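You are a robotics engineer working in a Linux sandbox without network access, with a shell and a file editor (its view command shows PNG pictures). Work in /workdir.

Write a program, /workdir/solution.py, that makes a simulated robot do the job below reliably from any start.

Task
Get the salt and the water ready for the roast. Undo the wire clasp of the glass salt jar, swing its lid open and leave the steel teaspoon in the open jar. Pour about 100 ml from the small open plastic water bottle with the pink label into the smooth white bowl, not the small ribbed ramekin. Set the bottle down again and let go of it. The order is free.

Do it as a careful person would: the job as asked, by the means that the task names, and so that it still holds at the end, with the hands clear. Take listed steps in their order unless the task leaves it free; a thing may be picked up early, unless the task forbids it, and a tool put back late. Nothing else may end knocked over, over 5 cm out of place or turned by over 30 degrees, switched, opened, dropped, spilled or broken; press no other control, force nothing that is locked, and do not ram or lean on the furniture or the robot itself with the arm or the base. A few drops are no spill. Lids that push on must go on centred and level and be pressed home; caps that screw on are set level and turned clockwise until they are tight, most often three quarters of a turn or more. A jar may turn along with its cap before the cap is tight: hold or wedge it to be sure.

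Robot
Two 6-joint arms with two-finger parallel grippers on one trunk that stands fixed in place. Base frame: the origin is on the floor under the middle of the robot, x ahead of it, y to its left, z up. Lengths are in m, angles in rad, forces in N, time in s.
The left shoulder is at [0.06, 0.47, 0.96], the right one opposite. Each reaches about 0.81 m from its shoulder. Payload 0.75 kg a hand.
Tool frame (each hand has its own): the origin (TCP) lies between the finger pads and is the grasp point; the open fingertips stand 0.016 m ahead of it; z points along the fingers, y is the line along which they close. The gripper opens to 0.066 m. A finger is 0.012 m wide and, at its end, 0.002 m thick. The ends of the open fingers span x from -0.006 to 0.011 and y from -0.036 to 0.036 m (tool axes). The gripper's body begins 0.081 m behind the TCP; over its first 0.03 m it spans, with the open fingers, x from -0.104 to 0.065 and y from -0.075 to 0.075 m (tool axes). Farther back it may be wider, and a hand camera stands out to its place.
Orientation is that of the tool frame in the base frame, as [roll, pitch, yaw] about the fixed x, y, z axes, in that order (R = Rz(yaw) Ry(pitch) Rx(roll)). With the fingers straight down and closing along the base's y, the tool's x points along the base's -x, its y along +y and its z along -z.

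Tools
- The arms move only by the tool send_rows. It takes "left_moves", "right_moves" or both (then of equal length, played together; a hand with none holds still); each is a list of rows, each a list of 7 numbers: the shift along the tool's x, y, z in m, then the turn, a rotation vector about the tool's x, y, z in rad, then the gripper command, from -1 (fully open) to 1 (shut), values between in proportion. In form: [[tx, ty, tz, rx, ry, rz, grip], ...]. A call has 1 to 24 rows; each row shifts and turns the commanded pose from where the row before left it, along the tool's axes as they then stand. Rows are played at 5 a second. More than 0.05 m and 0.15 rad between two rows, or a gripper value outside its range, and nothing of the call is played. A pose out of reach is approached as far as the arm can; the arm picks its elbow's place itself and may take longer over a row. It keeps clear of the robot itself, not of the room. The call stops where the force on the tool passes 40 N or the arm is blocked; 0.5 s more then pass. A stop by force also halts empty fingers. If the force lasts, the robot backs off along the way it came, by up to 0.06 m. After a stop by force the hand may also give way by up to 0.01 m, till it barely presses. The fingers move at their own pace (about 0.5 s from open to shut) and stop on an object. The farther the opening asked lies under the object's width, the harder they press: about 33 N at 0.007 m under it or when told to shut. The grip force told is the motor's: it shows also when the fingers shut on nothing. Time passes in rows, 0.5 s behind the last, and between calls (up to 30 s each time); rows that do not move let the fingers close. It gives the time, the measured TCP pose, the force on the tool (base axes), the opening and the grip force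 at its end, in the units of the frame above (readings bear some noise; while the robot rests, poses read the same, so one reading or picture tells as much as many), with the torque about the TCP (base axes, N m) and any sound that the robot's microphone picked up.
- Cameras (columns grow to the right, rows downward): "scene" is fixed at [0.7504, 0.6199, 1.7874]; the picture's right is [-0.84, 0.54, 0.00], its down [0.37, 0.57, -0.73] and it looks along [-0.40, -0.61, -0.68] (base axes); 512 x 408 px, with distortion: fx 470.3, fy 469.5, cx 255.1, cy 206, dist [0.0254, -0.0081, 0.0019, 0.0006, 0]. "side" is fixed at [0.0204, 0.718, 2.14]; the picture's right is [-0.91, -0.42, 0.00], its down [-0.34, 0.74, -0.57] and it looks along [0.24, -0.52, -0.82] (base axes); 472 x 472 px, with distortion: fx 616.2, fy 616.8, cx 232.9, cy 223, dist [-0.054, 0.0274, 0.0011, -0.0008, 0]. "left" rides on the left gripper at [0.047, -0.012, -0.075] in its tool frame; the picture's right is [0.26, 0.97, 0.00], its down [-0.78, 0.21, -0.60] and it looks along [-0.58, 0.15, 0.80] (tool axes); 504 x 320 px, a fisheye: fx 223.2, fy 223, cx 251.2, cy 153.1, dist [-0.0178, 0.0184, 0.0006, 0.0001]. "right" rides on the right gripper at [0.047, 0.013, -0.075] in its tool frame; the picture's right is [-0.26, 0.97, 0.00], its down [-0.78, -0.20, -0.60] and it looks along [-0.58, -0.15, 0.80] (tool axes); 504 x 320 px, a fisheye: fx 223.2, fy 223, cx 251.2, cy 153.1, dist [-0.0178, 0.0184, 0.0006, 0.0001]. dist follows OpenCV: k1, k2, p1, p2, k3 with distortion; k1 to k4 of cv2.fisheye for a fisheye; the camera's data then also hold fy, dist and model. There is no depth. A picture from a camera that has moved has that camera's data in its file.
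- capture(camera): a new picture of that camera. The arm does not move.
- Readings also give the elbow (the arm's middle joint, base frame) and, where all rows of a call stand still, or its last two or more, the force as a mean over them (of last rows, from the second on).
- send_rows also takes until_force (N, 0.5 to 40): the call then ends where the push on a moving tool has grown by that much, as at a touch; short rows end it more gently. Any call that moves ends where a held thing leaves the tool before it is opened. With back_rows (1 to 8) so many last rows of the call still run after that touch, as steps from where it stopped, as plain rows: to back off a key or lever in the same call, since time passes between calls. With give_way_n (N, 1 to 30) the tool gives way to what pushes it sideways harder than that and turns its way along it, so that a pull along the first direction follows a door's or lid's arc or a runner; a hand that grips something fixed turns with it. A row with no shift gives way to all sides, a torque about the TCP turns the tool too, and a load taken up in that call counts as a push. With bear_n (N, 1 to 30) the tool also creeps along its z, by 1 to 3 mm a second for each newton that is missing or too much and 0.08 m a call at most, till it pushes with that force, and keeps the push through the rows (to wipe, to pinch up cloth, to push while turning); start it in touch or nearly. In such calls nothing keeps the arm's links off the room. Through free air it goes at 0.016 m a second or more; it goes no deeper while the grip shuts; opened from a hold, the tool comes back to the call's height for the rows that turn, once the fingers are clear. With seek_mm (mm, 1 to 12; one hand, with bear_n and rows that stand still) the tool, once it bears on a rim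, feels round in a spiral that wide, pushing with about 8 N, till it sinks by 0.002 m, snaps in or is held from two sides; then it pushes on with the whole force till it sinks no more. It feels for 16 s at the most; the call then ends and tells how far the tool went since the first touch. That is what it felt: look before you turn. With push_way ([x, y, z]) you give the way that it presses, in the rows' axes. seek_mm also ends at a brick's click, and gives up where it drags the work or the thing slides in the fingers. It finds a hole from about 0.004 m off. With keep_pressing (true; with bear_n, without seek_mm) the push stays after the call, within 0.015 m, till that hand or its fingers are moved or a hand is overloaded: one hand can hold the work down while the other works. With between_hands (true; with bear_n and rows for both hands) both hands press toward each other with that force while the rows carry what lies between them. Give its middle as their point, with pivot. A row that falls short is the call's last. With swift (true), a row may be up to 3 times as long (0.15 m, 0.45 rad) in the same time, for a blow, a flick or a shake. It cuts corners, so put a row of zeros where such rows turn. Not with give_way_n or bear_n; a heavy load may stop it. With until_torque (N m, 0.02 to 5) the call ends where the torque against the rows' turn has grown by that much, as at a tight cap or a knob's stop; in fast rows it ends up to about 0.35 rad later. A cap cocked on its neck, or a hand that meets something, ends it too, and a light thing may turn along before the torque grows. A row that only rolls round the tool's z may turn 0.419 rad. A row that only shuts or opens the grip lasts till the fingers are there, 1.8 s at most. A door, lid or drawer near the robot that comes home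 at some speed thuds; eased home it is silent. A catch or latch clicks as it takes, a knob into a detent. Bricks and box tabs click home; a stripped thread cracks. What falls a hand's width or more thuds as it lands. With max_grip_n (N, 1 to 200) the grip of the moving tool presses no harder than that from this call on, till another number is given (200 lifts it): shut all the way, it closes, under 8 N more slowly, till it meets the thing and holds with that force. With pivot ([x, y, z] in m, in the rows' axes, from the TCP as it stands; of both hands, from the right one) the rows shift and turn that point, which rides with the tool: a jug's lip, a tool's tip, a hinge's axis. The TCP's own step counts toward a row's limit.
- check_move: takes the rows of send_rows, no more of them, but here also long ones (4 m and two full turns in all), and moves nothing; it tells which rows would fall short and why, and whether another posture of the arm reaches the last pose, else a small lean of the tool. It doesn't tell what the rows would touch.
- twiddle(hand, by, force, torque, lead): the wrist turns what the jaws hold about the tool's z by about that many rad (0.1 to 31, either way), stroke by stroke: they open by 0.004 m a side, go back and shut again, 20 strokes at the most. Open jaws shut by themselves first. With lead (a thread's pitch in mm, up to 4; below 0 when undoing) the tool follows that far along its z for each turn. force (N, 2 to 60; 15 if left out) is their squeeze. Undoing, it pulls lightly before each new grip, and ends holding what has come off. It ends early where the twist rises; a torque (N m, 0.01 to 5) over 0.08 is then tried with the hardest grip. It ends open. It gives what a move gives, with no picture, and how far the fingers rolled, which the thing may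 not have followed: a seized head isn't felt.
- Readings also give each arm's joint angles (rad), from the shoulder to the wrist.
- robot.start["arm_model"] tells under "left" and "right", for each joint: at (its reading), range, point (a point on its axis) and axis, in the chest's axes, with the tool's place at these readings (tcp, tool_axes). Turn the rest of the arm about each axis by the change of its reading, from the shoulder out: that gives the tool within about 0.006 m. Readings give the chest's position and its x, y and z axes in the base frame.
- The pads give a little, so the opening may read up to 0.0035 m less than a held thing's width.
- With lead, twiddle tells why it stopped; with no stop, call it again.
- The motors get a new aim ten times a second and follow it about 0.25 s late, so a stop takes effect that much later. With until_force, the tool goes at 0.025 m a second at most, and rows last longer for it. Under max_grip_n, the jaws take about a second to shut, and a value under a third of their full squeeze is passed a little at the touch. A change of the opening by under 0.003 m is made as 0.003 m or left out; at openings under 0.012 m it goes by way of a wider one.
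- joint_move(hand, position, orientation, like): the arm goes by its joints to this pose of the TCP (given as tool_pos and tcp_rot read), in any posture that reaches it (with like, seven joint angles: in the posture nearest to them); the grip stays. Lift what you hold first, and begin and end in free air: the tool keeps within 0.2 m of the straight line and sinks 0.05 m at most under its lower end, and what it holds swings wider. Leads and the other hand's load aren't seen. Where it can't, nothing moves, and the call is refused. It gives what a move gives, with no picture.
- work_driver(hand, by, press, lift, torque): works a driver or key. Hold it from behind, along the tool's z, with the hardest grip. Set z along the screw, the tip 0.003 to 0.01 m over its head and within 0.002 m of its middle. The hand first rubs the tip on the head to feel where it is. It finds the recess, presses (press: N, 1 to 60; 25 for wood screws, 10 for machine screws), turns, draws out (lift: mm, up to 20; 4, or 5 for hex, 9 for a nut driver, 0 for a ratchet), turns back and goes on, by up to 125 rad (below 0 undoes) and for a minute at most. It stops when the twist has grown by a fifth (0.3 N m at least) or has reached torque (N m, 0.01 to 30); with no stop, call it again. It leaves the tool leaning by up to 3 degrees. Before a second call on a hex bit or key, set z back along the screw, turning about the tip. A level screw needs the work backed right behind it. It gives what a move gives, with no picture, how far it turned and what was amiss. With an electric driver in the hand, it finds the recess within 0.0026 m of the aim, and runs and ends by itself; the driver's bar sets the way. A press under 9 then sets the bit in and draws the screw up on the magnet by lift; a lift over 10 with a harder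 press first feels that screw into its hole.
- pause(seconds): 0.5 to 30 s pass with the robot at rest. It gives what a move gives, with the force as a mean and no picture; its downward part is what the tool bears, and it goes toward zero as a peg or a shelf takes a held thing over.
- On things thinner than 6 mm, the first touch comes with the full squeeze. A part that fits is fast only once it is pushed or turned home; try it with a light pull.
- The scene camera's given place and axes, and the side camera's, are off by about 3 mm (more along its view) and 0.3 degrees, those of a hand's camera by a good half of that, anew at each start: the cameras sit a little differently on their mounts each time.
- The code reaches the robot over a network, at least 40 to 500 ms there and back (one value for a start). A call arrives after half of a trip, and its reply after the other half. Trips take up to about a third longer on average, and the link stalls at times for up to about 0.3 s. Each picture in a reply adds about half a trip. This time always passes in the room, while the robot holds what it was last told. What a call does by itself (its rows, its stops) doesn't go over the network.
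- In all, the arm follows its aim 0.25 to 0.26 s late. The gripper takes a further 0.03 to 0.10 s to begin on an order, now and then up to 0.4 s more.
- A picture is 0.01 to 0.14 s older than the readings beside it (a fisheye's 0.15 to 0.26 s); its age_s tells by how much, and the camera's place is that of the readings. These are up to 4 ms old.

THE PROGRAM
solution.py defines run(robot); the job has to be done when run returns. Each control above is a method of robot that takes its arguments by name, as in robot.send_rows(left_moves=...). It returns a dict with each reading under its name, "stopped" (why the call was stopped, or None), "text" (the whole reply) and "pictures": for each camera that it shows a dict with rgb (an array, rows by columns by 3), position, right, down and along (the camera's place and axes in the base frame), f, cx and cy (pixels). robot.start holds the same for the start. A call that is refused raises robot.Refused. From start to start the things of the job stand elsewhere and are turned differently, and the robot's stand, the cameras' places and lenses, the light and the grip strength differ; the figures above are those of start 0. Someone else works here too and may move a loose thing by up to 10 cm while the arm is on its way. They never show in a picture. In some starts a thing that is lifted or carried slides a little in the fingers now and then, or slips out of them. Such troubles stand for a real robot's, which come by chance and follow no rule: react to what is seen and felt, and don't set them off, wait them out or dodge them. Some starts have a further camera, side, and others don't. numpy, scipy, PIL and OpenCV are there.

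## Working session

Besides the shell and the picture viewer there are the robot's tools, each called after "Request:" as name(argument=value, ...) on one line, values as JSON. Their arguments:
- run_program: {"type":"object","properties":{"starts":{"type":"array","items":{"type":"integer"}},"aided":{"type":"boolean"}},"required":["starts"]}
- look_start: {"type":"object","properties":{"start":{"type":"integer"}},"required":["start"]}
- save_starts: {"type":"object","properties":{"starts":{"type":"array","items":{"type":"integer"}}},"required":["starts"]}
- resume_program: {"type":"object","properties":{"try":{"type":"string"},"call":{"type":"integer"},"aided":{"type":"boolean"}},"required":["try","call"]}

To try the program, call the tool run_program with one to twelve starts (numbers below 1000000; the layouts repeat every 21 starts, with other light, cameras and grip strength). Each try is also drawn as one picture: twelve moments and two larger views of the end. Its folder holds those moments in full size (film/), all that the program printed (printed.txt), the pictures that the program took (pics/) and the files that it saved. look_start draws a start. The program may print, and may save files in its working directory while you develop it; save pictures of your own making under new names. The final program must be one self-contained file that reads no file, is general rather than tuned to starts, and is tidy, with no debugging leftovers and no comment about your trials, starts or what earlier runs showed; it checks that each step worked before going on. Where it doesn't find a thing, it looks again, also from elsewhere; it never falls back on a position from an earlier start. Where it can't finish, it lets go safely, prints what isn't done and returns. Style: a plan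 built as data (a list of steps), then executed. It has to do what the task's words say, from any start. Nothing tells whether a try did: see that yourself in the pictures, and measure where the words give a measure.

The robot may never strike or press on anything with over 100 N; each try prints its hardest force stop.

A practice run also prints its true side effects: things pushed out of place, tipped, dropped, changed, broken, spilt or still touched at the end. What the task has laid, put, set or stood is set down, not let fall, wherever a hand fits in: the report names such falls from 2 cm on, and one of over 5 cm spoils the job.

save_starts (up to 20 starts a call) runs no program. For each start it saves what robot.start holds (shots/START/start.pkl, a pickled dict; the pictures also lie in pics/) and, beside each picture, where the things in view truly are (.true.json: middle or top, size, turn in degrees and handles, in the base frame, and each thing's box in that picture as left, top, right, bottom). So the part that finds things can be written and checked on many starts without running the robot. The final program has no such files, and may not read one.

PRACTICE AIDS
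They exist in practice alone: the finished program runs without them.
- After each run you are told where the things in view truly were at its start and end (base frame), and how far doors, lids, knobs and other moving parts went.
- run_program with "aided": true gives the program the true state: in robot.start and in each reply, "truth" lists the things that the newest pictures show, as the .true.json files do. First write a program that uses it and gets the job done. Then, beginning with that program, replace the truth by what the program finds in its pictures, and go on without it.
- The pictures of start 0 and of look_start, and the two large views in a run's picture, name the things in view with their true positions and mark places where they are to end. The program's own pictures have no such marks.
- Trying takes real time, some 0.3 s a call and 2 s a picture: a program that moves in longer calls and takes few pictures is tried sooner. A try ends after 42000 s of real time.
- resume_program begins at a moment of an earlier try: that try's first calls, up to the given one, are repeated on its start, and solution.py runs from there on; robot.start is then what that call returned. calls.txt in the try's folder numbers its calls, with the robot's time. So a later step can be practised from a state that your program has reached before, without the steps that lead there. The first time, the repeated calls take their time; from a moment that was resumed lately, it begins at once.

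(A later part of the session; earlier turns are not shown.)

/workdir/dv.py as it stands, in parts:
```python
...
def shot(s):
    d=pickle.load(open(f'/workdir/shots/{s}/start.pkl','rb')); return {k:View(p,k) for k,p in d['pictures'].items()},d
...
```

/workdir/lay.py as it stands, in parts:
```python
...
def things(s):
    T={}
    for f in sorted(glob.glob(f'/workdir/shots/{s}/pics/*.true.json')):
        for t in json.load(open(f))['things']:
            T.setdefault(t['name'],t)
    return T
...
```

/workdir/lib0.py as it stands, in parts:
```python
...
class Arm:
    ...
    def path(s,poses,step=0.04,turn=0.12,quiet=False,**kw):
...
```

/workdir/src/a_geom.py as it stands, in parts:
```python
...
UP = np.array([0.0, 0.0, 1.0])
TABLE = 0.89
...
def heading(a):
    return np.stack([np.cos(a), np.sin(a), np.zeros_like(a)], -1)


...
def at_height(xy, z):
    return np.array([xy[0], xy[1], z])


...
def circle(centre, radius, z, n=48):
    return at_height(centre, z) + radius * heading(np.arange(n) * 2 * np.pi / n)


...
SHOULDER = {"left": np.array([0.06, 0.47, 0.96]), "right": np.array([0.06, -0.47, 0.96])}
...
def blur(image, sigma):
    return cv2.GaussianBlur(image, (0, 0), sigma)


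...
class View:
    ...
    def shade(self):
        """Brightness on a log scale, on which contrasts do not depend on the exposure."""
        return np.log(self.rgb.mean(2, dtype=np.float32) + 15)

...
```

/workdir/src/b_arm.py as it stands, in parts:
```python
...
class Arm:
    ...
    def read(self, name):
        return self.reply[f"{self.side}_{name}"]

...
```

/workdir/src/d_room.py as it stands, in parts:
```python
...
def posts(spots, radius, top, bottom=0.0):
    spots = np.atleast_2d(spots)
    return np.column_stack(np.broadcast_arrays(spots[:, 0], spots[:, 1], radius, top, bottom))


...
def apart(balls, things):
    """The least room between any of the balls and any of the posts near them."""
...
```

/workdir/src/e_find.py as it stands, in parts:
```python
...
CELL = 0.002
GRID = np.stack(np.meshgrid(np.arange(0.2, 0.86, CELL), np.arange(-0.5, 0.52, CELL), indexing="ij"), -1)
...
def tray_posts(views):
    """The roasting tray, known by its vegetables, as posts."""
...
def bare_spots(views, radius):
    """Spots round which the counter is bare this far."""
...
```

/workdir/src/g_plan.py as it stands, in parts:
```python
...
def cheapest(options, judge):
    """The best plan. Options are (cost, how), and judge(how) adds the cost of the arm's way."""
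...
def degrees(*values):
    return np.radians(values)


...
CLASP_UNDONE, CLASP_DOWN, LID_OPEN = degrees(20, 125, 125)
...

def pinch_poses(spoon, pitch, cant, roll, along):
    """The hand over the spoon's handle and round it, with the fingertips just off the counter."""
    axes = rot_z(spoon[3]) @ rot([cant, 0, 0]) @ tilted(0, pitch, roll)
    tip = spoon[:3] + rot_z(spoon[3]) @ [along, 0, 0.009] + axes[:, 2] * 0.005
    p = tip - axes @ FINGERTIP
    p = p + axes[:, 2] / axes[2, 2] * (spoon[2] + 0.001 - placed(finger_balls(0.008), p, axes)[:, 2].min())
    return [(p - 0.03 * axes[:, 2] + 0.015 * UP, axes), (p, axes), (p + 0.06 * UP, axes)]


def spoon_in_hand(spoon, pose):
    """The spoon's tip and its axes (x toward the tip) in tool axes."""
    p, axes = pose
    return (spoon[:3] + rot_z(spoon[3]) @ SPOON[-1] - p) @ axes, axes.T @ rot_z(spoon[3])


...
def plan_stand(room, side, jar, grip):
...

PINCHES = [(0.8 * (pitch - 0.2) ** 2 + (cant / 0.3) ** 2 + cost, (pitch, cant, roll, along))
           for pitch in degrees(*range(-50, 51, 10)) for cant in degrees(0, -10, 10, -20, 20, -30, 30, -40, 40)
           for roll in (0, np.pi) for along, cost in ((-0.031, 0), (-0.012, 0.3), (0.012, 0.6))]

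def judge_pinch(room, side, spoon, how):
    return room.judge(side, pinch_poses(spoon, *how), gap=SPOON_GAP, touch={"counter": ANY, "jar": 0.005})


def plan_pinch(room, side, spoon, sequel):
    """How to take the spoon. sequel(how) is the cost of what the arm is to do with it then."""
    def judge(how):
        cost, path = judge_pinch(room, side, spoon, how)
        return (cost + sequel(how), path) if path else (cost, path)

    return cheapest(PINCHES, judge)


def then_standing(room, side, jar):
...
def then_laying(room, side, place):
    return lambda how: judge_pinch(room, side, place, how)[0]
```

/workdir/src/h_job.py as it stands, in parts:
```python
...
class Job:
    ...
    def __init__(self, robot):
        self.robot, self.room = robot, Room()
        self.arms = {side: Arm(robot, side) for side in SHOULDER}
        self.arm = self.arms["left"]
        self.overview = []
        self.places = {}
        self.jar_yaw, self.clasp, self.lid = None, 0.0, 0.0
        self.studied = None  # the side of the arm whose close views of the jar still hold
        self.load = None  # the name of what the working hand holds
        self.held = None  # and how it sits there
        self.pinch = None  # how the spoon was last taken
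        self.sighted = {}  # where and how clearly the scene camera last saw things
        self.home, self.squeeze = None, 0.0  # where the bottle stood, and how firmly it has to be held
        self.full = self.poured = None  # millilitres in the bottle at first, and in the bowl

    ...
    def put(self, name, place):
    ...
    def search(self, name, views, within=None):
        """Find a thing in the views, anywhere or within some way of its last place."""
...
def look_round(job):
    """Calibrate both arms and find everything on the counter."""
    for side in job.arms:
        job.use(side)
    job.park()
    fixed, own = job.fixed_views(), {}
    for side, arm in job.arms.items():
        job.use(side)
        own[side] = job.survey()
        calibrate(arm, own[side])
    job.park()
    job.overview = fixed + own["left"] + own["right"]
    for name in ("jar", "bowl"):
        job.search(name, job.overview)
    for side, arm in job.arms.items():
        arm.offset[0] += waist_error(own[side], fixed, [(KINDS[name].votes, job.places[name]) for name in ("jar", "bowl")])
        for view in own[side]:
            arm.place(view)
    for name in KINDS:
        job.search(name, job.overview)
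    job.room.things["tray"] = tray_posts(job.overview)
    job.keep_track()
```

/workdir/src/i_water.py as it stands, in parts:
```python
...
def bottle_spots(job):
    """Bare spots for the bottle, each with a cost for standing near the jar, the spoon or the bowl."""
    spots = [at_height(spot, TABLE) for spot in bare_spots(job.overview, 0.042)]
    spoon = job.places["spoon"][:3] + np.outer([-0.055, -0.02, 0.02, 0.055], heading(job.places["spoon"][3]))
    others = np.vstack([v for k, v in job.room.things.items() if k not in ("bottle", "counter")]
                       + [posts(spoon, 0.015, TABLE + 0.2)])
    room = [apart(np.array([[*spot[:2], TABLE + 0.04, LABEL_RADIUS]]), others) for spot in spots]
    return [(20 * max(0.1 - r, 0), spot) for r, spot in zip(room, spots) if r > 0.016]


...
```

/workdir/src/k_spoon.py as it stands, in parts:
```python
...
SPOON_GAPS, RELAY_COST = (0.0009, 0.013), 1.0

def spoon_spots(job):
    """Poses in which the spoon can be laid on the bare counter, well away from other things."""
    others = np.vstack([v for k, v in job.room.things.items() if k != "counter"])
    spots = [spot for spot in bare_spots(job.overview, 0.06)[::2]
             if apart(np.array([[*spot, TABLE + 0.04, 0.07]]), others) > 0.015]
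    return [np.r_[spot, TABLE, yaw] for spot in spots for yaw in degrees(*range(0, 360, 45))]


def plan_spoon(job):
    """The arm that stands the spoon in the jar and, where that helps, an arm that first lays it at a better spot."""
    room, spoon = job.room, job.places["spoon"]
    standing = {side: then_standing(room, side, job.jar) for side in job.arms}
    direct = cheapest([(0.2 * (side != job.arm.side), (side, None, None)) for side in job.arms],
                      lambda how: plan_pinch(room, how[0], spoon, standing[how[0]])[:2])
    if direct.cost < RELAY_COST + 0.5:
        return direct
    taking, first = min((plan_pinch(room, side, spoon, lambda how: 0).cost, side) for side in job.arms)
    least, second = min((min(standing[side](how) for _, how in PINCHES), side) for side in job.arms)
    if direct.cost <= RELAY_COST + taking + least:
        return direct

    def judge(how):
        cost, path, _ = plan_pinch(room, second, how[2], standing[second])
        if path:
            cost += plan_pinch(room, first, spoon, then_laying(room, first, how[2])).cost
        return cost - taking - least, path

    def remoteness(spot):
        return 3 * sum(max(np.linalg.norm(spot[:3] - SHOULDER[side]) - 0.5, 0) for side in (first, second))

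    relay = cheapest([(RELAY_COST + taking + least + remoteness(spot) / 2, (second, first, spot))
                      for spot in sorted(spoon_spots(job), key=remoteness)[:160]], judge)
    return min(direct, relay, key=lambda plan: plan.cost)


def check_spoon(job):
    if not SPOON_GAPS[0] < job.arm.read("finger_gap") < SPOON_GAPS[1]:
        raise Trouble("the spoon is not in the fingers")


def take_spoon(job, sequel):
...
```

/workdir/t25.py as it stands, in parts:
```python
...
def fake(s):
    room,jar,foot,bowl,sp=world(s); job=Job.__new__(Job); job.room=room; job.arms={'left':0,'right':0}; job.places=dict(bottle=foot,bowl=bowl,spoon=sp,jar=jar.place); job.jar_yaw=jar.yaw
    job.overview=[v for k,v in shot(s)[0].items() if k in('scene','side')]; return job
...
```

```bash
cd /workdir && cat t25.py | head -30; cat t23.py | head -30; cat src/d_room.py
```

```text
from t23 import *
def M(q,m):
    return 9.81*np.dot([.825,.91,.41+m],[(p-SHOULDER['left'])@heading(q[0]) for p in links('left',q)[:3]])
def fake(s):
    room,jar,foot,bowl,sp=world(s); job=Job.__new__(Job); job.room=room; job.arms={'left':0,'right':0}; job.places=dict(bottle=foot,bowl=bowl,spoon=sp,jar=jar.place); job.jar_yaw=jar.yaw
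    job.overview=[v for k,v in shot(s)[0].items() if k in('scene','side')]; return job
def info(p,m): return '%.1f M%.1f e%.2f'%(p.cost,max(M(q,m) for q in p.path),min(q[2] for q in p.path))
if __name__=='__main__':
  for s in map(int,sys.argv[1:]):
    job=fake(s); t=time.time(); p=plan_water(job); out='%2d %.1f '%(s,p.cost)
    if p.path:
        side,tilt,spot=p.how; out+='%s %.0f %s | '%(side,np.degrees(tilt),'' if spot is None else spot[:2])
        out+=' | '.join(info(plan_bottle(job.room,a,np.array(x),held_at(b)),.2) for a,b,*x in p.path)+' | pour '+info(plan_pour(job.room,side,job.places['bowl'],held_at(tilt)),.2)
    print(out,'%.1fs'%(time.time()-t),flush=True)
from dv import *
from lay import things
import time
#tray_posts([v for v in load(RUNS[k]) if v.tag in('survey','parked')]) for k in (0,1)]
#(t),t[:,0].min(),t[:,0].max(),t[:,1].max()) for t in TR])
def world(s):
    T=things(s); room=Room(); V,d=shot(s); room.things['tray']=tray_posts([V[k] for k in('scene','side') if k in V])
    jar=Jar(at_height(T['salt jar']['centre'],1.036),np.radians(T['salt jar']['yaw']-90)); foot=at_height(T['water bottle']['centre'],.89); bowl=at_height(T['white bowl']['centre'],BOWL_TOP)
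    sp=np.r_[T['teaspoon']['centre'][:2],.89,np.radians(T['teaspoon']['yaw'])]
    jar.furnish(room,0,0); room.things['bottle']=bottle_posts(foot); room.things['bowl']=posts(bowl,BOWL_RADIUS,BOWL_TOP)
    return room,jar,foot,bowl,sp
def f(p,n=4): return '  -  '+' '*(5*n) if p.path is None else '%4.1f '%p.cost+''.join('%5.0f'%np.degrees(x) for x in np.atleast_1d(p.how)[:n])
if __name__=='__main__':
  for s in range(21):
    room,jar,foot,bowl,sp=world(s); t=time.time(); out='%2d'%s
    def best(fn,n=4,k=0):
        P={side:fn(side) for side in('left','right')}; b=min(P,key=lambda s:P[s].cost); o='left' if b=='right' else 'right'
        return ' | %s '%b[0]+f(P[b]._replace(how=P[b].how and P[b].how[k:]),n)+' (%.1f)'%P[o].cost
    out+=best(lambda side:plan_spread(room,side,jar),3)
    out+=best(lambda side:plan_sweep(room,side,jar,.75),4,1)
    jar.furnish(room,CLASP_DOWN,0)
    out+=best(lambda side:plan_hook(room,side,jar))
    jar.furnish(room,CLASP_DOWN,LID_OPEN)
    out+=best(lambda side:plan_pinch(room,side,sp,jar),3)
    print(out,'%.1fs'%(time.time()-t),flush=True)
# ---------------------------------------------------------------- keeping clear of things

# Balls (x, y, z, radius) in tool axes that cover the hand, and spots on one finger from its pad outward.
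HAND_BALLS = np.array([[-0.082, 0, -0.105, 0.03], [-0.045, 0, -0.118, 0.022], [0.047, 0, -0.082, 0.024],
                       [0.012, 0.058, -0.085, 0.026], [0.012, -0.058, -0.085, 0.026],
                       [0.012, 0.025, -0.09, 0.03], [0.012, -0.025, -0.09, 0.03],
                       [0, 0, -0.12, 0.034], [0, 0, -0.16, 0.034], [0, 0, -0.2, 0.042]])
FINGER_BALLS = np.array([[x, y, 0.016 - d, 0] for d in (0, 0.008, 0.018, 0.03, 0.045, 0.065)
                         for x, y in ((-0.001 - 0.36 * d, 0), (0.0095 + 0.19 * d, 0),
                                      (-0.001 - 0.15 * d, 0.002 + 0.36 * d), (0.0095 + 0.19 * d, 0.002 + 0.36 * d))])
FINGERTIP = np.array([0.004, 0.0, 0.016])
EYE = np.array([0.0474, 0.0, -0.0757])
BETWEEN_FINGERS, PAST_FINGERTIPS = 0.72, 0.17  # angles to the fingers at which the camera sees freely
NO_BALLS, NO_POSTS = np.zeros((0, 4)), np.zeros((0, 5))
BACK_ROW = 0.79  # tall things stand beyond this x
ANY = -1.0  # for a thing that the fingers are meant to meet
PARKED = np.array([0.0, -0.75, 1.75, 0.0, 1.75, 0.0])


def posts(spots, radius, top, bottom=0.0):
    spots = np.atleast_2d(spots)
    return np.column_stack(np.broadcast_arrays(spots[:, 0], spots[:, 1], radius, top, bottom))


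def placed(balls, p, axes):
    """Balls given in tool axes, at one or many tool poses."""
    centres = p[..., None, :] + balls[:, :3] @ np.swapaxes(axes, -1, -2)
    return np.concatenate([centres, np.broadcast_to(balls[:, 3:], (*centres.shape[:-1], 1))], -1)


def finger_balls(gap):
    one = FINGER_BALLS + [0, gap / 2, 0, 0]
    return np.vstack([one, one * [1, -1, 1, 1]])


def apart(balls, things):
    """The least room between any of the balls and any of the posts near them."""
    spots = balls.reshape(-1, 4)[:, :2]
    things = things[(np.maximum(spots.min(0) - things[:, :2], things[:, :2] - spots.max(0)).max(1) < things[:, 2] + 0.11)]
    b = balls[..., None, :]
    aside = np.hypot(b[..., 0] - things[:, 0], b[..., 1] - things[:, 1]) - things[:, 2]
    above = np.maximum(b[..., 2] - things[:, 3], things[:, 4] - b[..., 2])
    room = np.hypot(np.maximum(aside, 0), np.maximum(above, 0)) + np.minimum(np.maximum(aside, above), 0)
    return (room - b[..., 3]).min((-1, -2), initial=1.0)


def burden(q, mass):
    """A cost for reaching so far out that the shoulder may not lift the arm and this mass from rest."""
    reach = [(p - SHOULDER["left"]) @ heading(q[0]) for p in links("left", q)[:3]]
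    moment = 9.81 * np.dot([0.825, 0.91, 0.41 + mass], reach)
    return 3 * max(moment - 10.6, 0) ** 2


def strain(path, mass):
    """How awkward a way of the arm is: near a straight wrist or elbow, the ends of its joints or of its strength."""
    q = np.array(path)
    wrist, elbow = np.abs(q[:, 4]).min(), q[:, 2].min()
    ends = np.minimum(q - JOINT_LOW, JOINT_HIGH - q)[:, [0, 1, 3, 4, 5]].min()
    if wrist < 0.2 or elbow < 0.42 or q[:, 2].max() > 2.75 or ends < 0.06 or np.ptp(np.sign(q[:, 4])):
        return np.inf
    return (2 * max(0.4 - wrist, 0) + 1.5 * max(1.0 - elbow, 0) + 15 * max(0.75 - elbow, 0) ** 2
            + 2 * max(0.2 - ends, 0) + burden(q[q[:, 2].argmin()], mass))


def stops_between(side, start, goal, scattered):
    """Postures that a way from start to goal might lead through, with so many more scattered round each end."""
    stops, chance = [PARKED], np.random.default_rng(0)
    for end in (start, goal):
        p, axes = forward(side, end)
        home = unit((SHOULDER[side] - p) * [1, 1, 0])
        for up, back in itertools.product((0.05, 0.12, 0.22), (0.0, 0.08, 0.18)):
            stops += postures(side, p + up * UP + back * home, axes, 0.05)
        stops += [end - [0, by, 0, 0, 0, 0] for by in (0.15, 0.45)]
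        stops += list(end + chance.normal([0, -0.2, 0.1, 0, 0, 0], [0.25, 0.2, 0.2, 0.3, 0.3, 0.2], (scattered, 6)))
    for midway, by in itertools.product(np.linspace(start, goal, 5)[1:-1], (0.1, 0.25, 0.5)):
        stops.append(midway - [0, by, 0, 0, 0, 0])
    return np.clip(stops, JOINT_LOW + [0.05, 0.05, 0.4, 0.05, 0.05, 0.05], JOINT_HIGH - 0.05)


def shortest_way(lengths, free):
    """The stops after stop 0 on the way to stop 1, over legs that are free, or None."""
    while True:
        total, onward = dijkstra(lengths, indices=1, return_predecessors=True)
        if np.isinf(total[0]):
            return None
        way = [0]
        while way[-1] != 1:
            way.append(onward[way[-1]])
        blocked = next((leg for leg in zip(way, way[1:]) if not free(*sorted(leg))), None)
        if blocked is None:
            return way[1:]
        lengths[blocked] = lengths[blocked[::-1]] = 0


class Room:
    """What stands on the counter, each thing as upright posts (x, y, radius, top, bottom)."""

    def __init__(self):
        self.things = {"counter": posts((0, 0), 9.0, TABLE), "back row": posts((BACK_ROW + 50, 0), 50.0, 2.0)}

    def clearance(self, side, path, gap=WIDEST, load=NO_BALLS, touch=()):
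        """The arm's least room at each posture. touch tells how near fingers and load may come to some things."""
        elbow, wrist, p, axes = map(np.array, zip(*(links(side, q) for q in path)))
        forearm = np.insert(np.linspace(elbow, wrist, 7, axis=1)[:, :-1], 3, 0.036, -1)
        body = np.concatenate([forearm, placed(HAND_BALLS, p, axes)], 1)
        ends = placed(np.vstack([finger_balls(gap), load]), p, axes)
        other = posts(SHOULDER[side] * [1, -1, 1] + [0.08, 0, 0], 0.17, 2.0)
        room = apart(body, np.vstack([other, *self.things.values()]))
        room = np.minimum(room, apart(ends, np.vstack([v for k, v in self.things.items() if k not in touch])))
        for name in touch:
            if touch[name] > ANY:
                room = np.where(apart(ends, self.things[name]) < touch[name], -1.0, room)
        return room

    def judge(self, side, poses, mass=0.0, **hand):
        """The cost of the best way of the arm through these poses, and its postures there."""
        best = np.inf, None
        if not postures(side, *poses[-1]):
            return best
        for q in postures(side, *poses[0]):
            path = [q]
            for pose in poses[1:]:
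                q = posture_near(side, *pose, path[-1])
                if q is None or np.abs(q - path[-1]).max() > 1.2:
                    break
                path.append(q)
            else:
                cost = strain(path, mass)
                if cost < best[0]:
                    room = self.clearance(side, path, **hand).min()
                    cost += 50 * max(0.025 - room, 0) if room > 0.008 else np.inf
                    best = min(best, (cost, path), key=lambda way: way[0])
        return best

    def route(self, side, start, goal, upright=None, **hand):
        """Postures to swing through from start to goal. upright is a tool direction to keep pointing up."""
        ends = np.array([start, goal])
        at_ends = self.clearance(side, ends, **hand)

        def free(path):
            """Near its ends a way may be as tight as they are."""
            if upright is not None and min((forward(side, q)[1] @ upright)[2] for q in path) < 0.75:
                return False
            eased = at_ends - 0.003 + 0.03 * np.abs(path[:, None] - ends).max(-1)
            return (self.clearance(side, path, **hand) >= np.minimum(eased.min(1), margin)).all()

        def free_leg(a, b):
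            return free(np.linspace(stops[a], stops[b], 3 + int(np.abs((stops[b] - stops[a]) / LONGEST_SWING).max() * 16)))

        for margin, scattered in ((0.03, 0), (0.018, 40), (0.01, 80)):
            stops = np.array([start, goal, *(q for q in stops_between(side, start, goal, scattered) if free(q[None]))])
            tips = np.array([forward(side, q)[0] for q in stops])
            lengths = (np.abs((stops[:, None] - stops) / LONGEST_SWING).max(-1) + 0.2
                       + (10 if "load" in hand else 2) * np.linalg.norm(tips[:, None] - tips, axis=-1)
                       + 8 * np.maximum(1.0 - stops[:, 2], 0))
            way = shortest_way(lengths, functools.cache(free_leg))
            if way:
                return stops[way]
        raise Trouble(f"the {side} arm has no free way to where it is needed")

    def viewpoint(self, side, like, target, distance, elevation, azimuth, **hand):
        """A posture from which the hand's camera sees the target, from about that direction."""
        options = []
        for turn, drop, roll in itertools.product(np.radians([0, 20, -20, 45, -45, 75, -75]),
                                                  np.radians([0, 12, -12, 25, 40]), np.radians(range(-180, 180, 30))):
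            gaze = tilted(azimuth + turn + np.pi, np.pi / 2 - min(elevation - drop, np.pi / 2), roll)
            axes = gaze @ rot_y(PAST_FINGERTIPS if hand else BETWEEN_FINGERS)
            options += [(abs(turn) * np.cos(elevation) + abs(drop) + 0.04 * np.abs(q - like).sum() + max(1 - q[2], 0), q)
                        for q in postures(side, target - distance * gaze[:, 2] - axes @ EYE, axes, 0.08)
                        if abs(q[4]) > 0.15 and q[2] > 0.35]
        options.sort(key=lambda option: option[0])
        return next((q for _, q in options if self.clearance(side, [q], **hand)[0] > 0.025), None)
```

```bash
cd /workdir && cat > t59.py <<'E'
from t25 import *
for s in map(int,sys.argv[1:]):
    job=fake(s); job.clasp,job.lid=CLASP_DOWN,LID_OPEN; job.put('jar',job.places['jar']); job.arm=type('A',(),dict(side='left')); t=time.time(); p=plan_spoon(job)
    room,sp=job.room,job.places['spoon']
    def d(q): return '-' if q.path is None else '%.1f %s %.3f e%.2f'%(q.cost,np.degrees(q.how[:3]).round(),q.how[3],q.path[1][2])
    out='%2d %.2f %s %s | '%(s,p.cost,p.how[:2] if p.how else None,p.how[2] if p.how else None)
    if p.how:
        side,helper,spot=p.how
        q=plan_pinch(room,side,sp if spot is None else spot,then_standing(room,side,job.jar)); out+=d(q)
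        st=plan_stand(room,side,job.jar,spoon_in_hand(sp,pinch_poses(sp,*q.how)[1])); out+=' stand %.1f short %s'%(st.cost,st.how and st.how[3])
        if helper: out+=' | first '+d(plan_pinch(room,helper,sp,then_laying(room,helper,spot)))
    out+=' | bare '+' ; '.join(d(plan_pinch(room,a,sp,lambda h:0)) for a in('left','right'))
    print(out,'%.0fs'%(time.time()-t),flush=True)
E
(timeout 560 python3 t59.py 0 1 2 3 4 5 6 7 8 9 10 > o1.txt 2>&1 & timeout 560 python3 t59.py 11 12 13 14 15 16 17 18 19 20 > o2.txt 2>&1; wait); cat o1.txt o2.txt | cut -c1-260
```

```text
 0 0.33 ('right', None) None | 0.1 [30.  0.  0.] -0.031 e1.28 stand 0.0 short 0.016 | bare 0.0 [10.  0.  0.] -0.031 e1.19 ; 0.1 [ 20.   0. 180.] -0.031 e1.10 7s
 1 3.25 ('right', 'left') [0.48   0.12   0.89   0.7854] | 0.9 [40.  0.  0.] -0.031 e0.85 stand 0.2 short 0.016 | first 0.9 [-30.   0.   0.] -0.031 e1.23 | bare 0.4 [-30.   0.   0.] -0.031 e1.23 ; 4.2 [  0. -30.   0.] 0.012 e0.86 24s
 2 5.14 ('right', None) None | 4.9 [ 40. -30. 180.] -0.031 e2.18 stand 0.5 short 0.016 | bare 1.9 [-40. -10. 180.] 0.012 e1.36 ; 1.8 [-10. -10. 180.] 0.012 e1.21 37s
 3 0.11 ('left', None) None | 0.1 [20.  0.  0.] -0.031 e1.40 stand 0.1 short 0.016 | bare 0.0 [10.  0.  0.] -0.031 e1.55 ; - 2s
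 4 2.16 ('left', None) None | 2.2 [-10.   0.   0.] -0.031 e1.34 stand 1.6 short 0.046 | bare 0.2 [-20.   0.   0.] -0.031 e1.52 ; 5.2 [ 20. -30.   0.] 0.012 e0.75 26s
 5 1.68 ('left', None) None | 1.7 [ 10. -10.   0.] -0.031 e1.30 stand 0.5 short 0.026 | bare 1.0 [  0. -10.   0.] -0.031 e1.05 ; 5.1 [-20.  30.   0.] 0.012 e0.77 32s
 6 2.24 ('left', None) None | 2.2 [-10. -10. 180.] -0.031 e1.55 stand 2.3 short 0.046 | bare 0.2 [-20.   0. 180.] -0.031 e1.40 ; 2.1 [ 30. -10. 180.] 0.012 e0.93 31s
 7 1.84 ('left', None) None | 1.8 [ 20.   0. 180.] -0.031 e1.72 stand 1.8 short 0.046 | bare 0.0 [10.  0.  0.] -0.031 e1.51 ; - 41s
 8 0.16 ('left', None) None | 0.2 [20.  0.  0.] -0.031 e1.88 stand 0.1 short 0.016 | bare 0.0 [20.  0.  0.] -0.031 e1.88 ; 1.7 [50. 10.  0.] -0.031 e0.90 1s
 9 0.09 ('left', None) None | 0.1 [20.  0.  0.] -0.031 e2.12 stand 0.1 short 0.016 | bare 0.0 [10.  0.  0.] -0.031 e1.99 ; - 2s
10 0.37 ('left', None) None | 0.4 [20.  0.  0.] -0.031 e1.98 stand 0.4 short 0.016 | bare 0.0 [10.  0.  0.] -0.031 e1.87 ; 3.6 [ 20.  30. 180.] -0.031 e0.85 10s
11 2.85 ('left', None) None | 2.9 [ 10.  20. 180.] -0.031 e1.11 stand 1.3 short 0.026 | bare 1.3 [ 0. 10.  0.] -0.031 e0.93 ; 1.4 [-20.  10. 180.] 0.012 e1.28 44s
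12 0.64 ('left', None) None | 0.6 [10.  0.  0.] -0.031 e1.69 stand 0.5 short 0.026 | bare 0.0 [0. 0. 0.] -0.031 e1.51 ; - 4s
13 1.51 ('right', 'left') [0.42 0.02 0.89 0.  ] | 0.2 [40.  0.  0.] -0.031 e1.15 stand 0.0 short 0.016 | first 0.0 [20.  0.  0.] -0.031 e1.36 | bare 0.1 [10.  0.  0.] -0.031 e1.12 ; 6.1 [-10.  40.   0.] -0.031 e0.93 27s
14 0.50 ('left', None) None | 0.5 [10.  0.  0.] -0.031 e1.73 stand 0.5 short 0.026 | bare 0.0 [10.  0.  0.] -0.031 e1.73 ; - 9s
15 0.96 ('left', None) None | 1.0 [20. 10.  0.] -0.031 e1.14 stand 0.2 short 0.016 | bare 0.6 [-40.   0. 180.] -0.031 e1.42 ; - 11s
16 1.93 ('right', 'left') [0.42   0.12   0.89   0.7854] | 0.2 [40.  0.  0.] -0.031 e1.11 stand 0.0 short 0.016 | first 0.4 [-30.   0.   0.] -0.031 e1.14 | bare 0.4 [-30.   0.   0.] -0.031 e1.14 ; 1.3 [-40. -10. 180.] -0.031 e0.95 21s
17 1.52 ('left', 'left') [0.42   0.42   0.89   4.7124] | 0.2 [20.  0.  0.] -0.031 e1.95 stand 0.2 short 0.016 | first 0.3 [-20.   0. 180.] -0.031 e2.00 | bare 0.3 [-20.   0. 180.] -0.031 e2.00 ; - 28s
18 1.22 ('left', None) None | 1.2 [ 10.   0. 180.] -0.031 e1.17 stand 1.2 short 0.026 | bare 0.0 [ 10.   0. 180.] -0.031 e1.17 ; 1.1 [40. 10.  0.] -0.031 e0.84 10s
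19 2.99 ('right', None) None | 2.8 [40.  0.  0.] -0.031 e1.53 stand 2.2 short 0.036 | bare 0.4 [-30.   0.   0.] -0.031 e1.14 ; 0.5 [  0. -10. 180.] -0.031 e1.09 32s
20 1.44 ('left', None) None | 1.4 [30.  0.  0.] -0.031 e1.94 stand 0.6 short 0.016 | bare 0.7 [-20. -10. 180.] -0.031 e1.26 ; - 16s
```

```bash
cd /workdir && cat src/e_find.py
```

```text
# ---------------------------------------------------------------- finding things on the counter

CELL = 0.002
GRID = np.stack(np.meshgrid(np.arange(0.2, 0.86, CELL), np.arange(-0.5, 0.52, CELL), indexing="ij"), -1)
SPOON_ROWS = 240  # of the grid: the spoon is sought in front of the row of dishes
BOWL_RADIUS, BOWL_TOP = 0.078, TABLE + 0.069
LID_RING, LID_RING_Z = (0.037, 0.045), TABLE + 0.146
RIM, MOUTH = (0.043, 0.046), np.array([0.0, 0.0, -0.0185])  # of the open jar, from the middle of the shut lid's ring


def colourfulness(view):
    """High on red and green, low on grey, wood and the pink label."""
    r, g, b = np.moveaxis(view.rgb.astype(np.float32), -1, 0)
    return np.clip(np.maximum(r - 1.7 * np.maximum(g, 1.5 * b), np.minimum(g - 0.85 * r, g - 1.6 * b)) / 15, 0, 1)


def from_above(view, image, z):
    """The image laid on the level z, and where it shows anything."""
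    u = view.project(np.dstack([GRID, np.full(GRID.shape[:2], z)])).astype(np.float32)
    seen = cv2.remap(view.free, u, None, cv2.INTER_NEAREST)
    return cv2.remap(image, u, None, cv2.INTER_LINEAR), cv2.erode(seen, np.ones((5, 5))).astype(np.float32)


def ring_kernel(radius, width=0.0015):
    span = np.arange(-int(radius / CELL) - 4, int(radius / CELL) + 5) * CELL
    x, y = np.meshgrid(span, span, indexing="ij")
    r = np.hypot(x, y) + 1e-9
    weight = np.exp(-0.5 * ((r - radius) / width) ** 2)
    return weight / weight.sum(), x / r, y / r


def rim_votes(flat, seen, radius):
    """For each cell, the share of a circle round it that is brighter inside than outside."""
    slope = np.stack(np.gradient(blur(flat, 0.7)))
    slope *= seen / (np.hypot(*slope) + 0.04)
    weight, x, y = ring_kernel(radius)
    return -cv2.filter2D(slope[0], -1, weight * x) - cv2.filter2D(slope[1], -1, weight * y)


def jar_votes(view):
    flat, seen = from_above(view, view.shade, LID_RING_Z)
    outer, inner = rim_votes(flat, seen, LID_RING[1]), -rim_votes(flat, seen, LID_RING[0])
    return np.minimum(outer, inner) + (outer + inner) / 4, seen


def open_jar_votes(view):
    flat, seen = from_above(view, view.shade, LID_RING_Z + MOUTH[2])
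    outer, inner = -rim_votes(flat, seen, RIM[1] + 0.001), rim_votes(flat, seen, RIM[0] - 0.001)
    return np.maximum(cv2.dilate(np.minimum(outer, inner) + (outer + inner) / 4, disc(5)), jar_votes(view)[0]), seen


def bowl_votes(view):
    flat, seen = from_above(view, view.shade, BOWL_TOP)
    red, blue = (from_above(view, view.rgb[..., i].astype(np.float32), BOWL_TOP)[0] for i in (0, 2))
    white = seen * (flat > np.median(view.shade[view.free > 0]) + 0.1) * (blue > 0.7 * red)
    inside = cv2.filter2D(white.astype(np.float32), -1, ring_kernel(BOWL_RADIUS - 0.012, 0.004)[0])
    return rim_votes(flat, seen, BOWL_RADIUS) * inside**2 * 2, seen


def bottle_votes(view):
    pink, seen = from_above(view, view.pink, TABLE + 0.093)
    busy = from_above(view, colourfulness(view), TABLE + 0.093)[0]
    around = cv2.filter2D(busy + pink, -1, ring_kernel(0.07, 0.012)[0])
    return blur(pink * seen, 0.014 / CELL) - 2 * around, seen


def best_cell(values, near=None, within=0.15):
    if near is not None:
        values = np.where(np.linalg.norm(GRID - near[:2], axis=-1) < within, values, -1.0)
    cell = np.unravel_index(values.argmax(), values.shape)
    return GRID[cell], values[cell]


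def pooled(views, votes):
    """The votes of all views. Each camera's map may lie a little off the others'."""
    total = weights = 0
    for name in {v.name for v in views}:
        maps = np.array([votes(v) for v in views if v.name == name])
        count = maps[:, 1].sum(0)
        mean = (maps[:, 0] * maps[:, 1]).sum(0) / np.maximum(count, 1)
        loose = cv2.dilate(mean, disc(11))
        total, weights = total + (0.8 * loose + 0.2 * mean) * np.sqrt(count), weights + np.sqrt(count)
    return total / np.maximum(weights, 0.6 * weights.max())


def spoon_kernels(yaw):
    """Weights of parts of the spoon against what lies beside them."""
    span = np.arange(-46, 47) * CELL
    x, y = np.meshgrid(span, span, indexing="ij")
    along, across = x * np.cos(yaw) + y * np.sin(yaw), y * np.cos(yaw) - x * np.sin(yaw)
    oval = np.hypot((along - 0.048) / 0.022, across / 0.0145)
    handle = (np.abs(along + 0.022) < 0.045) & (np.abs(across) < 0.005)
    parts = [(handle, (np.abs(np.abs(along) - 0.084) < 0.006) & (np.abs(across) < 0.005))]
    for aside in (across, -across):
        parts.append(((oval < 1.05) & (aside > 0.007), (np.abs(oval - 1.7) < 0.2) & (aside > 0.012)))
        parts.append((handle, (np.abs(along + 0.022) < 0.045) & (np.abs(aside - 0.014) < 0.004)))
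    return [inside / inside.sum() - outside / outside.sum() for inside, outside in parts]


def find_spoon(views, near=None, within=0.15):
    """The spoon's pose, and how clearly it shows."""
    def edges(view):
        slope = np.hypot(*np.gradient(blur(view.shade, 0.6)))
        return from_above(view, slope / (slope + 0.06), TABLE + 0.008)

    maps, weights = [], []
    for name in {v.name for v in views}:
        flat, seen = np.moveaxis(np.array([edges(v) for v in views if v.name == name]), 1, 0)[..., :SPOON_ROWS, :]
        maps.append((flat * seen).sum(0) / np.maximum(seen.sum(0), 1))
        weights.append(np.sqrt(len(seen)))
    best = []
    for yaw in np.arange(48) * np.pi / 24:
        kernels = spoon_kernels(yaw)
        votes = [np.maximum(np.min([cv2.filter2D(m, -1, k) for k in kernels], 0), 0) for m in maps]
        total = np.zeros(GRID.shape[:2])
        total[:SPOON_ROWS] = np.average([0.8 * cv2.dilate(v, disc(13)) + 0.2 * v for v in votes], 0, weights)
        place, value = best_cell(total, near, within)
        best.append((np.r_[place, TABLE, yaw], value))
    return max(best, key=lambda b: b[1])


def tray_posts(views):
    """The roasting tray, known by its vegetables, as posts."""
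    def votes(view):
        flat, seen = from_above(view, colourfulness(view), TABLE + 0.07)
        return blur(flat, 0.02 / CELL), seen
    labels, count = ndimage.label(pooled(views, votes) > 0.16)
    if not count:
        return NO_POSTS
    cells = np.argwhere(labels == np.bincount(labels[labels > 0]).argmax())
    filled = cv2.fillConvexPoly(np.zeros(labels.shape, np.uint8), cv2.convexHull(np.int32(cells[:, ::-1])), 1)
    return posts(GRID[::15, ::15][filled[::15, ::15] > 0], 0.045, TABLE + 0.095)


def waist_error(views, fixed, places):
    """How far an arm's views must be turned about its shoulder to agree with the fixed cameras."""
    shoulder, turns, weights = SHOULDER[views[0].name][:2], [], []
    for votes, place in places:
        (ours, a), (theirs, b) = (best_cell(pooled(some, votes), place, 0.05) for some in (views, fixed))
        turns.append(bearing(theirs - shoulder) - bearing(ours - shoulder))
        weights.append(max(a * b, 0.001) ** 2)
    return np.average(turns, weights=weights)


def bare_spots(views, radius):
    """Spots round which the counter is bare this far."""
    def usual(image_of):
        flat, seen = np.moveaxis(np.array([from_above(v, image_of(v), TABLE) for v in views]), 1, 0)
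        ranked = np.sort(np.where(seen > 0, flat, 9.0), 0)
        return np.take_along_axis(ranked, np.int32(0.4 * seen.sum(0))[None], 0)[0]

    edges = usual(lambda v: np.hypot(*np.gradient(blur(v.shade, 1.0))))
    shade = usual(lambda v: v.shade)
    taken = (blur(edges, 2.0) > 0.035) | (shade > np.median(shade[100:250, 200:400]) + 0.55) | (GRID[..., 0] < 0.35)
    bare = ndimage.distance_transform_edt(np.pad(~taken, 1))[1:-1, 1:-1] * CELL > radius
    return GRID[::10, ::10][bare[::10, ::10]]
```

```bash
cd /workdir && python3 - <<'E'
p='src/e_find.py'; s=open(p).read()
s=s.replace('''def bare_spots(views, radius):
    """Spots round which the counter is bare this far."""''','''def bare_room(views, vacated):
    """For each cell, how far the counter is bare round it. So is it at the vacated spots (x, y, radius)."""''')
s=s.replace('''    taken = (blur(edges, 2.0) > 0.035) | (shade > np.median(shade[100:250, 200:400]) + 0.55) | (GRID[..., 0] < 0.35)
    bare = ndimage.distance_transform_edt(np.pad(~taken, 1))[1:-1, 1:-1] * CELL > radius
    return GRID[::10, ::10][bare[::10, ::10]]
''','''    bare = (blur(edges, 2.0) < 0.035) & (shade < np.median(shade[100:250, 200:400]) + 0.55)
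    for *spot, radius in vacated:
        bare |= np.linalg.norm(GRID - spot, axis=-1) < radius
    return ndimage.distance_transform_edt(np.pad(bare & (GRID[..., 0] > 0.35), 1))[1:-1, 1:-1] * CELL


def cell_values(values, spots):
    """The values of the cells at these spots."""
    return ndimage.map_coordinates(values, np.moveaxis((spots[..., :2] - GRID[0, 0]) / CELL, -1, 0), order=0)
''')
open(p,'w').write(s)

p='src/h_job.py'; s=open(p).read()
s=s.replace('''        self.overview = []
''','''        self.bare = None  # how far the counter is bare round each cell, but for the bottle and the spoon
''')
s=s.replace('''    job.overview = fixed + own["left"] + own["right"]
    for name in ("jar", "bowl"):
        job.search(name, job.overview)''','''    views = fixed + own["left"] + own["right"]
    for name in ("jar", "bowl"):
        job.search(name, views)''')
s=s.replace('''        job.search(name, job.overview)
    job.room.things["tray"] = tray_posts(job.overview)
''','''        job.search(name, views)
    job.room.things["tray"] = tray_posts(views)
    job.bare = bare_room(views, np.vstack([posts(job.places["bottle"], 0.045, 0), posts(along_spoon(job.places["spoon"]), 0.028, 0)])[:, :3])
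''')
open(p,'w').write(s)

p='src/i_water.py'; s=open(p).read()
s=s.replace('''    spots = [at_height(spot, TABLE) for spot in bare_spots(job.overview, 0.042)]
    spoon = job.places["spoon"][:3] + np.outer([-0.055, -0.02, 0.02, 0.055], heading(job.places["spoon"][3]))
    others = np.vstack([v for k, v in job.room.things.items() if k not in ("bottle", "counter")]
                       + [posts(spoon, 0.015, TABLE + 0.2)])''','''    spots = [at_height(spot, TABLE) for spot in GRID[::10, ::10][job.bare[::10, ::10] > 0.042]]
    others = np.vstack([v for k, v in job.room.things.items() if k not in ("bottle", "counter")]
                       + [posts(along_spoon(job.places["spoon"]), 0.015, TABLE + 0.2)])''')
open(p,'w').write(s)

p='src/g_plan.py'; s=open(p).read()
s=s.replace('''def pinch_poses(''','''def along_spoon(spoon):
    """Spots on the counter under the spoon, from end to end."""
    return spoon[:3] + np.outer([-0.055, -0.02, 0.02, 0.055], heading(spoon[3]))


def pinch_poses(''')
s=s.replace('''def plan_pinch(room, side, spoon, sequel):''','''def plan_pinch(room, side, spoon, sequel, pinches=PINCHES):''')
s=s.replace("return cheapest(PINCHES, judge)","return cheapest(pinches, judge)")
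open(p,'w').write(s)

p='src/k_spoon.py'; s=open(p).read()
a=s.index('def spoon_spots'); b=s.index('def check_spoon')
s=s[:a]+'''def spoon_spots(job):
    """Poses in which the spoon can be laid on the bare counter, each with a cost for lying near other things."""
    others = np.vstack([v for k, v in job.room.things.items() if k != "counter"])
    spots = []
    for spot, yaw in itertools.product(GRID[::15, ::15][job.bare[::15, ::15] > 0.02], degrees(*range(0, 360, 45))):
        pose = np.r_[spot, TABLE, yaw]
        line = along_spoon(pose)
        if cell_values(job.bare, line).min() > 0.02:
            room = apart(np.column_stack([line + 0.04 * UP, [0.02] * len(line)]), others)
            spots += [(12 * max(0.06 - room, 0), pose)] * bool(room > 0.012)
    return spots


def plan_spoon(job):
    """The arm that stands the spoon in the jar and, where that helps, an arm that first lays it at a better spot."""
    room, spoon = job.room, job.places["spoon"]
    standing = {side: then_standing(room, side, job.jar) for side in job.arms}
    direct = cheapest([(0.2 * (side != job.arm.side), (side, None, None)) for side in job.arms],
                      lambda how: plan_pinch(room, how[0], spoon, standing[how[0]])[:2])
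    if direct.cost < RELAY_COST + 0.5:
        return direct
    taking = {side: [(cost + judge_pinch(room, side, spoon, how)[0], how) for cost, how in PINCHES] for side in job.arms}
    taking = {side: sorted(option for option in options if option[0] < np.inf)[:12] for side, options in taking.items()}
    bringing = {side: [(cost + standing[side](how), how) for cost, how in PINCHES if how[1] == 0 and how[3] == PINCH_USUAL]
                for side in job.arms}

    def least(options):
        return min(options, default=[np.inf])[0]

    def judge(how):
        second, first, spot = how
        cost, path, _ = plan_pinch(room, second, spot, lambda _: 0, bringing[second])
        if path:
            cost += plan_pinch(room, first, spot, lambda _: 0, taking[first]).cost
        return cost - least(taking[first]) - least(bringing[second]), path

    def remoteness(spot, side):
        return 1.5 * max(np.linalg.norm(spot[:3] - SHOULDER[side]) - 0.5, 0)

    relays = [(RELAY_COST + least(taking[first]) + least(bringing[second]) + 0.2 * (first != second) + cost
               + remoteness(spot, first) + remoteness(spot, second), (second, first, spot))
              for cost, spot in spoon_spots(job) for first, second in itertools.product(job.arms, job.arms)]
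    relay = cheapest(sorted((r for r in relays if r[0] < direct.cost), key=lambda r: r[0])[:700], judge)
    return min(direct, relay, key=lambda plan: plan.cost)


'''+s[b:]
open(p,'w').write(s)
p='src/g_plan.py'; s=open(p).read()
s=s.replace('''PINCHES = [(0.8''','''PINCH_USUAL = -0.031  # from the spoon's middle
PINCHES = [(0.8''').replace("((-0.031, 0), (-0.012, 0.3)","((PINCH_USUAL, 0), (-0.012, 0.3)")
open(p,'w').write(s)
p='t25.py'; s=open(p).read()
s=s.replace("job.overview=[v for k,v in shot(s)[0].items() if k in('scene','side')]; return job","job.bare=bare_room([v for k,v in shot(s)[0].items() if k in('scene','side')],np.vstack([posts(foot,.045,0),posts(along_spoon(sp),.028,0)])[:,:3]); return job")
open(p,'w').write(s)
E
grep -n "overview\|bare_spots" src/*.py; cat dv.py | head -20; ./mk.sh; (timeout 560 python3 t59.py 2 1 4 5 6 7 > o1.txt 2>&1 & timeout 560 python3 t59.py 11 13 16 17 19 > o2.txt 2>&1; wait); cat o1.txt o2.txt | cut -c1-230
```

```text
import sys,glob,re
src=''.join(open(f).read() for f in sorted(glob.glob('/workdir/src/[a-y]_*.py')))
exec(compile(src,'src','exec'))
import pickle
from montage import montage
np.set_printoptions(precision=4,suppress=True,linewidth=170)
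def load(run):
    out=[]
    for d in pickle.load(open(f'/workdir/runs/{run}/views.pkl','rb')):
        v=View.__new__(View); v.__dict__.update(d); out.append(v)
    return out
def tr(v,name):
    for t in v.truth or []:
        if t['name']==name: return t
def virtual(v,target,size=0.2,px=400,up=UP):
    """upright perspective crop around target; returns image and a projector"""
    z=unit(target-v.p); x=unit(np.cross(z,up)); y=np.cross(z,x); d=np.linalg.norm(target-v.p)
    g=(np.arange(px)-px/2+.5)*size/px
    P=target+g[None,:,None]*x+g[:,None,None]*y
    u=v.project(P).astype(np.float32)
 2 5.14 ('right', None) None | 4.9 [ 40. -30. 180.] -0.031 e2.18 stand 0.5 short 0.016 | bare 1.9 [-40. -10. 180.] 0.012 e1.36 ; 1.8 [-10. -10. 180.] 0.012 e1.21 23s
 1 2.64 ('right', 'left') [0.44   0.13   0.89   0.7854] | 0.7 [40.  0.  0.] -0.031 e0.96 stand 0.2 short 0.016 | first 0.4 [-30.   0.   0.] -0.031 e1.23 | bare 0.4 [-30.   0.   0.] -0.031 e1.23 ; 4.2 [  0. -30.   0.] 0.012 e0.86 1
 4 1.80 ('left', 'left') [0.41  0.13  0.89  3.927] | 0.6 [10.  0.  0.] -0.031 e1.31 stand 0.6 short 0.026 | first 0.2 [-20.   0.   0.] -0.031 e1.52 | bare 0.2 [-20.   0.   0.] -0.031 e1.52 ; 5.2 [ 20. -30.   0.] 0.012 e0.75 19s
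 5 1.68 ('left', None) None | 1.7 [ 10. -10.   0.] -0.031 e1.30 stand 0.5 short 0.026 | bare 1.0 [  0. -10.   0.] -0.031 e1.05 ; 5.1 [-20.  30.   0.] 0.012 e0.77 21s
 6 1.66 ('left', 'left') [0.38   0.25   0.89   1.5708] | 0.4 [20.  0.  0.] -0.031 e1.55 stand 0.4 short 0.016 | first 0.2 [-20.   0. 180.] -0.031 e1.40 | bare 0.2 [-20.   0. 180.] -0.031 e1.40 ; 2.1 [ 30. -10. 180.] 0.012 e0.93 19
 7 1.84 ('left', None) None | 1.8 [ 20.   0. 180.] -0.031 e1.72 stand 1.8 short 0.046 | bare 0.0 [10.  0.  0.] -0.031 e1.51 ; - 33s
11 2.85 ('left', None) None | 2.9 [ 10.  20. 180.] -0.031 e1.11 stand 1.3 short 0.026 | bare 1.3 [ 0. 10.  0.] -0.031 e0.93 ; 1.4 [-20.  10. 180.] 0.012 e1.28 26s
13 1.52 ('left', None) None | 1.5 [30.  0.  0.] -0.031 e1.56 stand 1.4 short 0.036 | bare 0.1 [10.  0.  0.] -0.031 e1.12 ; 6.1 [-10.  40.   0.] -0.031 e0.93 18s
16 2.06 ('right', 'left') [0.38   0.1    0.89   1.5708] | 0.2 [40.  0.  0.] -0.031 e1.22 stand 0.0 short 0.016 | first 0.4 [-30.   0.   0.] -0.031 e1.14 | bare 0.4 [-30.   0.   0.] -0.031 e1.14 ; 1.3 [-40. -10. 180.] -0.031 e0.95 
17 1.52 ('left', 'left') [0.38   0.4    0.89   4.7124] | 0.2 [20.  0.  0.] -0.031 e2.11 stand 0.2 short 0.016 | first 0.3 [-20.   0. 180.] -0.031 e2.00 | bare 0.3 [-20.   0. 180.] -0.031 e2.00 ; - 21s
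19 2.99 ('right', None) None | 2.8 [40.  0.  0.] -0.031 e1.53 stand 2.2 short 0.036 | bare 0.4 [-30.   0.   0.] -0.031 e1.14 ; 0.5 [  0. -10. 180.] -0.031 e1.09 30s
```

```bash
cd /workdir && cat > t60.py <<'E'
from t25 import *
s=int(sys.argv[1])
job=fake(s); job.clasp,job.lid=CLASP_DOWN,LID_OPEN; job.put('jar',job.places['jar']); room,sp=job.room,job.places['spoon']
S=spoon_spots(job); print(len(S),job.places)
st={a:then_standing(room,a,job.jar) for a in job.arms}
br={a:[(c+st[a](h),h) for c,h in PINCHES if h[1]==0 and h[3]==PINCH_USUAL] for a in job.arms}
for a in br: print(a,[(round(c,1),round(np.degrees(h[0])),round(h[2])) for c,h in sorted(br[a]) if c<9][:8])
tk={a:sorted(o for o in [(c+judge_pinch(room,a,sp,h)[0],h) for c,h in PINCHES] if o[0]<9)[:12] for a in job.arms}
for a in tk: print(a,[(round(c,1),*np.degrees(h[:3]).round(),h[3]) for c,h in tk[a]][:5])
R=[]
for c,p in S:
    if p[1]<.2 and p[0]<.6:
        for a in br:
            q=plan_pinch(room,a,p,lambda _:0,br[a])
            if q.path: R.append((q.cost+c,a,p,[plan_pinch(room,b,p,lambda _:0,tk[b]).cost for b in tk]))
for r in sorted(R,key=lambda r:r[0]+min(r[3]))[:8]: print(r)
im=cv2.cvtColor(np.uint8(np.clip(job.bare/.06,0,1)*255),cv2.COLOR_GRAY2BGR)
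for c,p in S: cv2.circle(im,tuple(int(x) for x in ((p[:2]-GRID[0,0])/CELL)[::-1]),2,(0,0,255),-1)
cv2.imwrite('v/bare.png',im[::-1,::-1])
E
timeout 500 python3 t60.py 2 2>&1 | cut -c1-260 | head -30
```

```text
720 {'bottle': array([0.463, 0.162, 0.89 ]), 'bowl': array([ 0.681, -0.125,  0.959]), 'spoon': array([ 0.374 , -0.083 ,  0.89  ,  1.6232]), 'jar': array([ 0.457, -0.123,  1.036])}
left [(np.float64(1.5), 30, 0), (np.float64(1.6), 40, 3), (np.float64(1.6), 30, 3), (np.float64(1.6), 10, 3), (np.float64(1.7), 20, 3), (np.float64(1.7), 20, 0), (np.float64(1.9), 50, 0), (np.float64(1.9), 40, 0)]
right [(np.float64(0.5), 20, 0), (np.float64(0.5), 30, 3), (np.float64(0.5), 30, 0), (np.float64(0.6), 20, 3), (np.float64(0.7), 10, 0), (np.float64(0.7), 40, 0), (np.float64(0.8), 40, 3), (np.float64(0.9), 50, 0)]
left [(np.float64(1.9), np.float64(-40.0), np.float64(-10.0), np.float64(180.0), 0.012), (np.float64(1.9), np.float64(-30.0), np.float64(-10.0), np.float64(180.0), 0.012), (np.float64(2.0), np.float64(-30.0), np.float64(-10.0), np.float64(0.0), 0.012), (np.flo
right [(np.float64(1.8), np.float64(-10.0), np.float64(-10.0), np.float64(180.0), 0.012), (np.float64(2.0), np.float64(-20.0), np.float64(-10.0), np.float64(180.0), 0.012), (np.float64(2.1), np.float64(-10.0), np.float64(-20.0), np.float64(180.0), 0.012), (np.
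(np.float64(2.754195206181883), 'left', array([0.44  , 0.01  , 0.89  , 5.4978]), [inf, inf])
(np.float64(1.6199983130451883), 'left', array([0.44, 0.04, 0.89, 0.  ]), [inf, inf])
(np.float64(1.1167215445930134), 'right', array([0.44, 0.04, 0.89, 0.  ]), [inf, inf])
(np.float64(2.24456746673396), 'left', array([0.47, 0.01, 0.89, 0.  ]), [inf, inf])
(np.float64(1.3323697400836247), 'right', array([0.47, 0.01, 0.89, 0.  ]), [inf, inf])
(np.float64(3.3376192548168877), 'left', array([0.47  , 0.01  , 0.89  , 5.4978]), [inf, inf])
(np.float64(1.6129360407260271), 'left', array([0.47, 0.04, 0.89, 0.  ]), [inf, inf])
(np.float64(1.4510411589648273), 'right', array([0.47, 0.04, 0.89, 0.  ]), [inf, inf])
```

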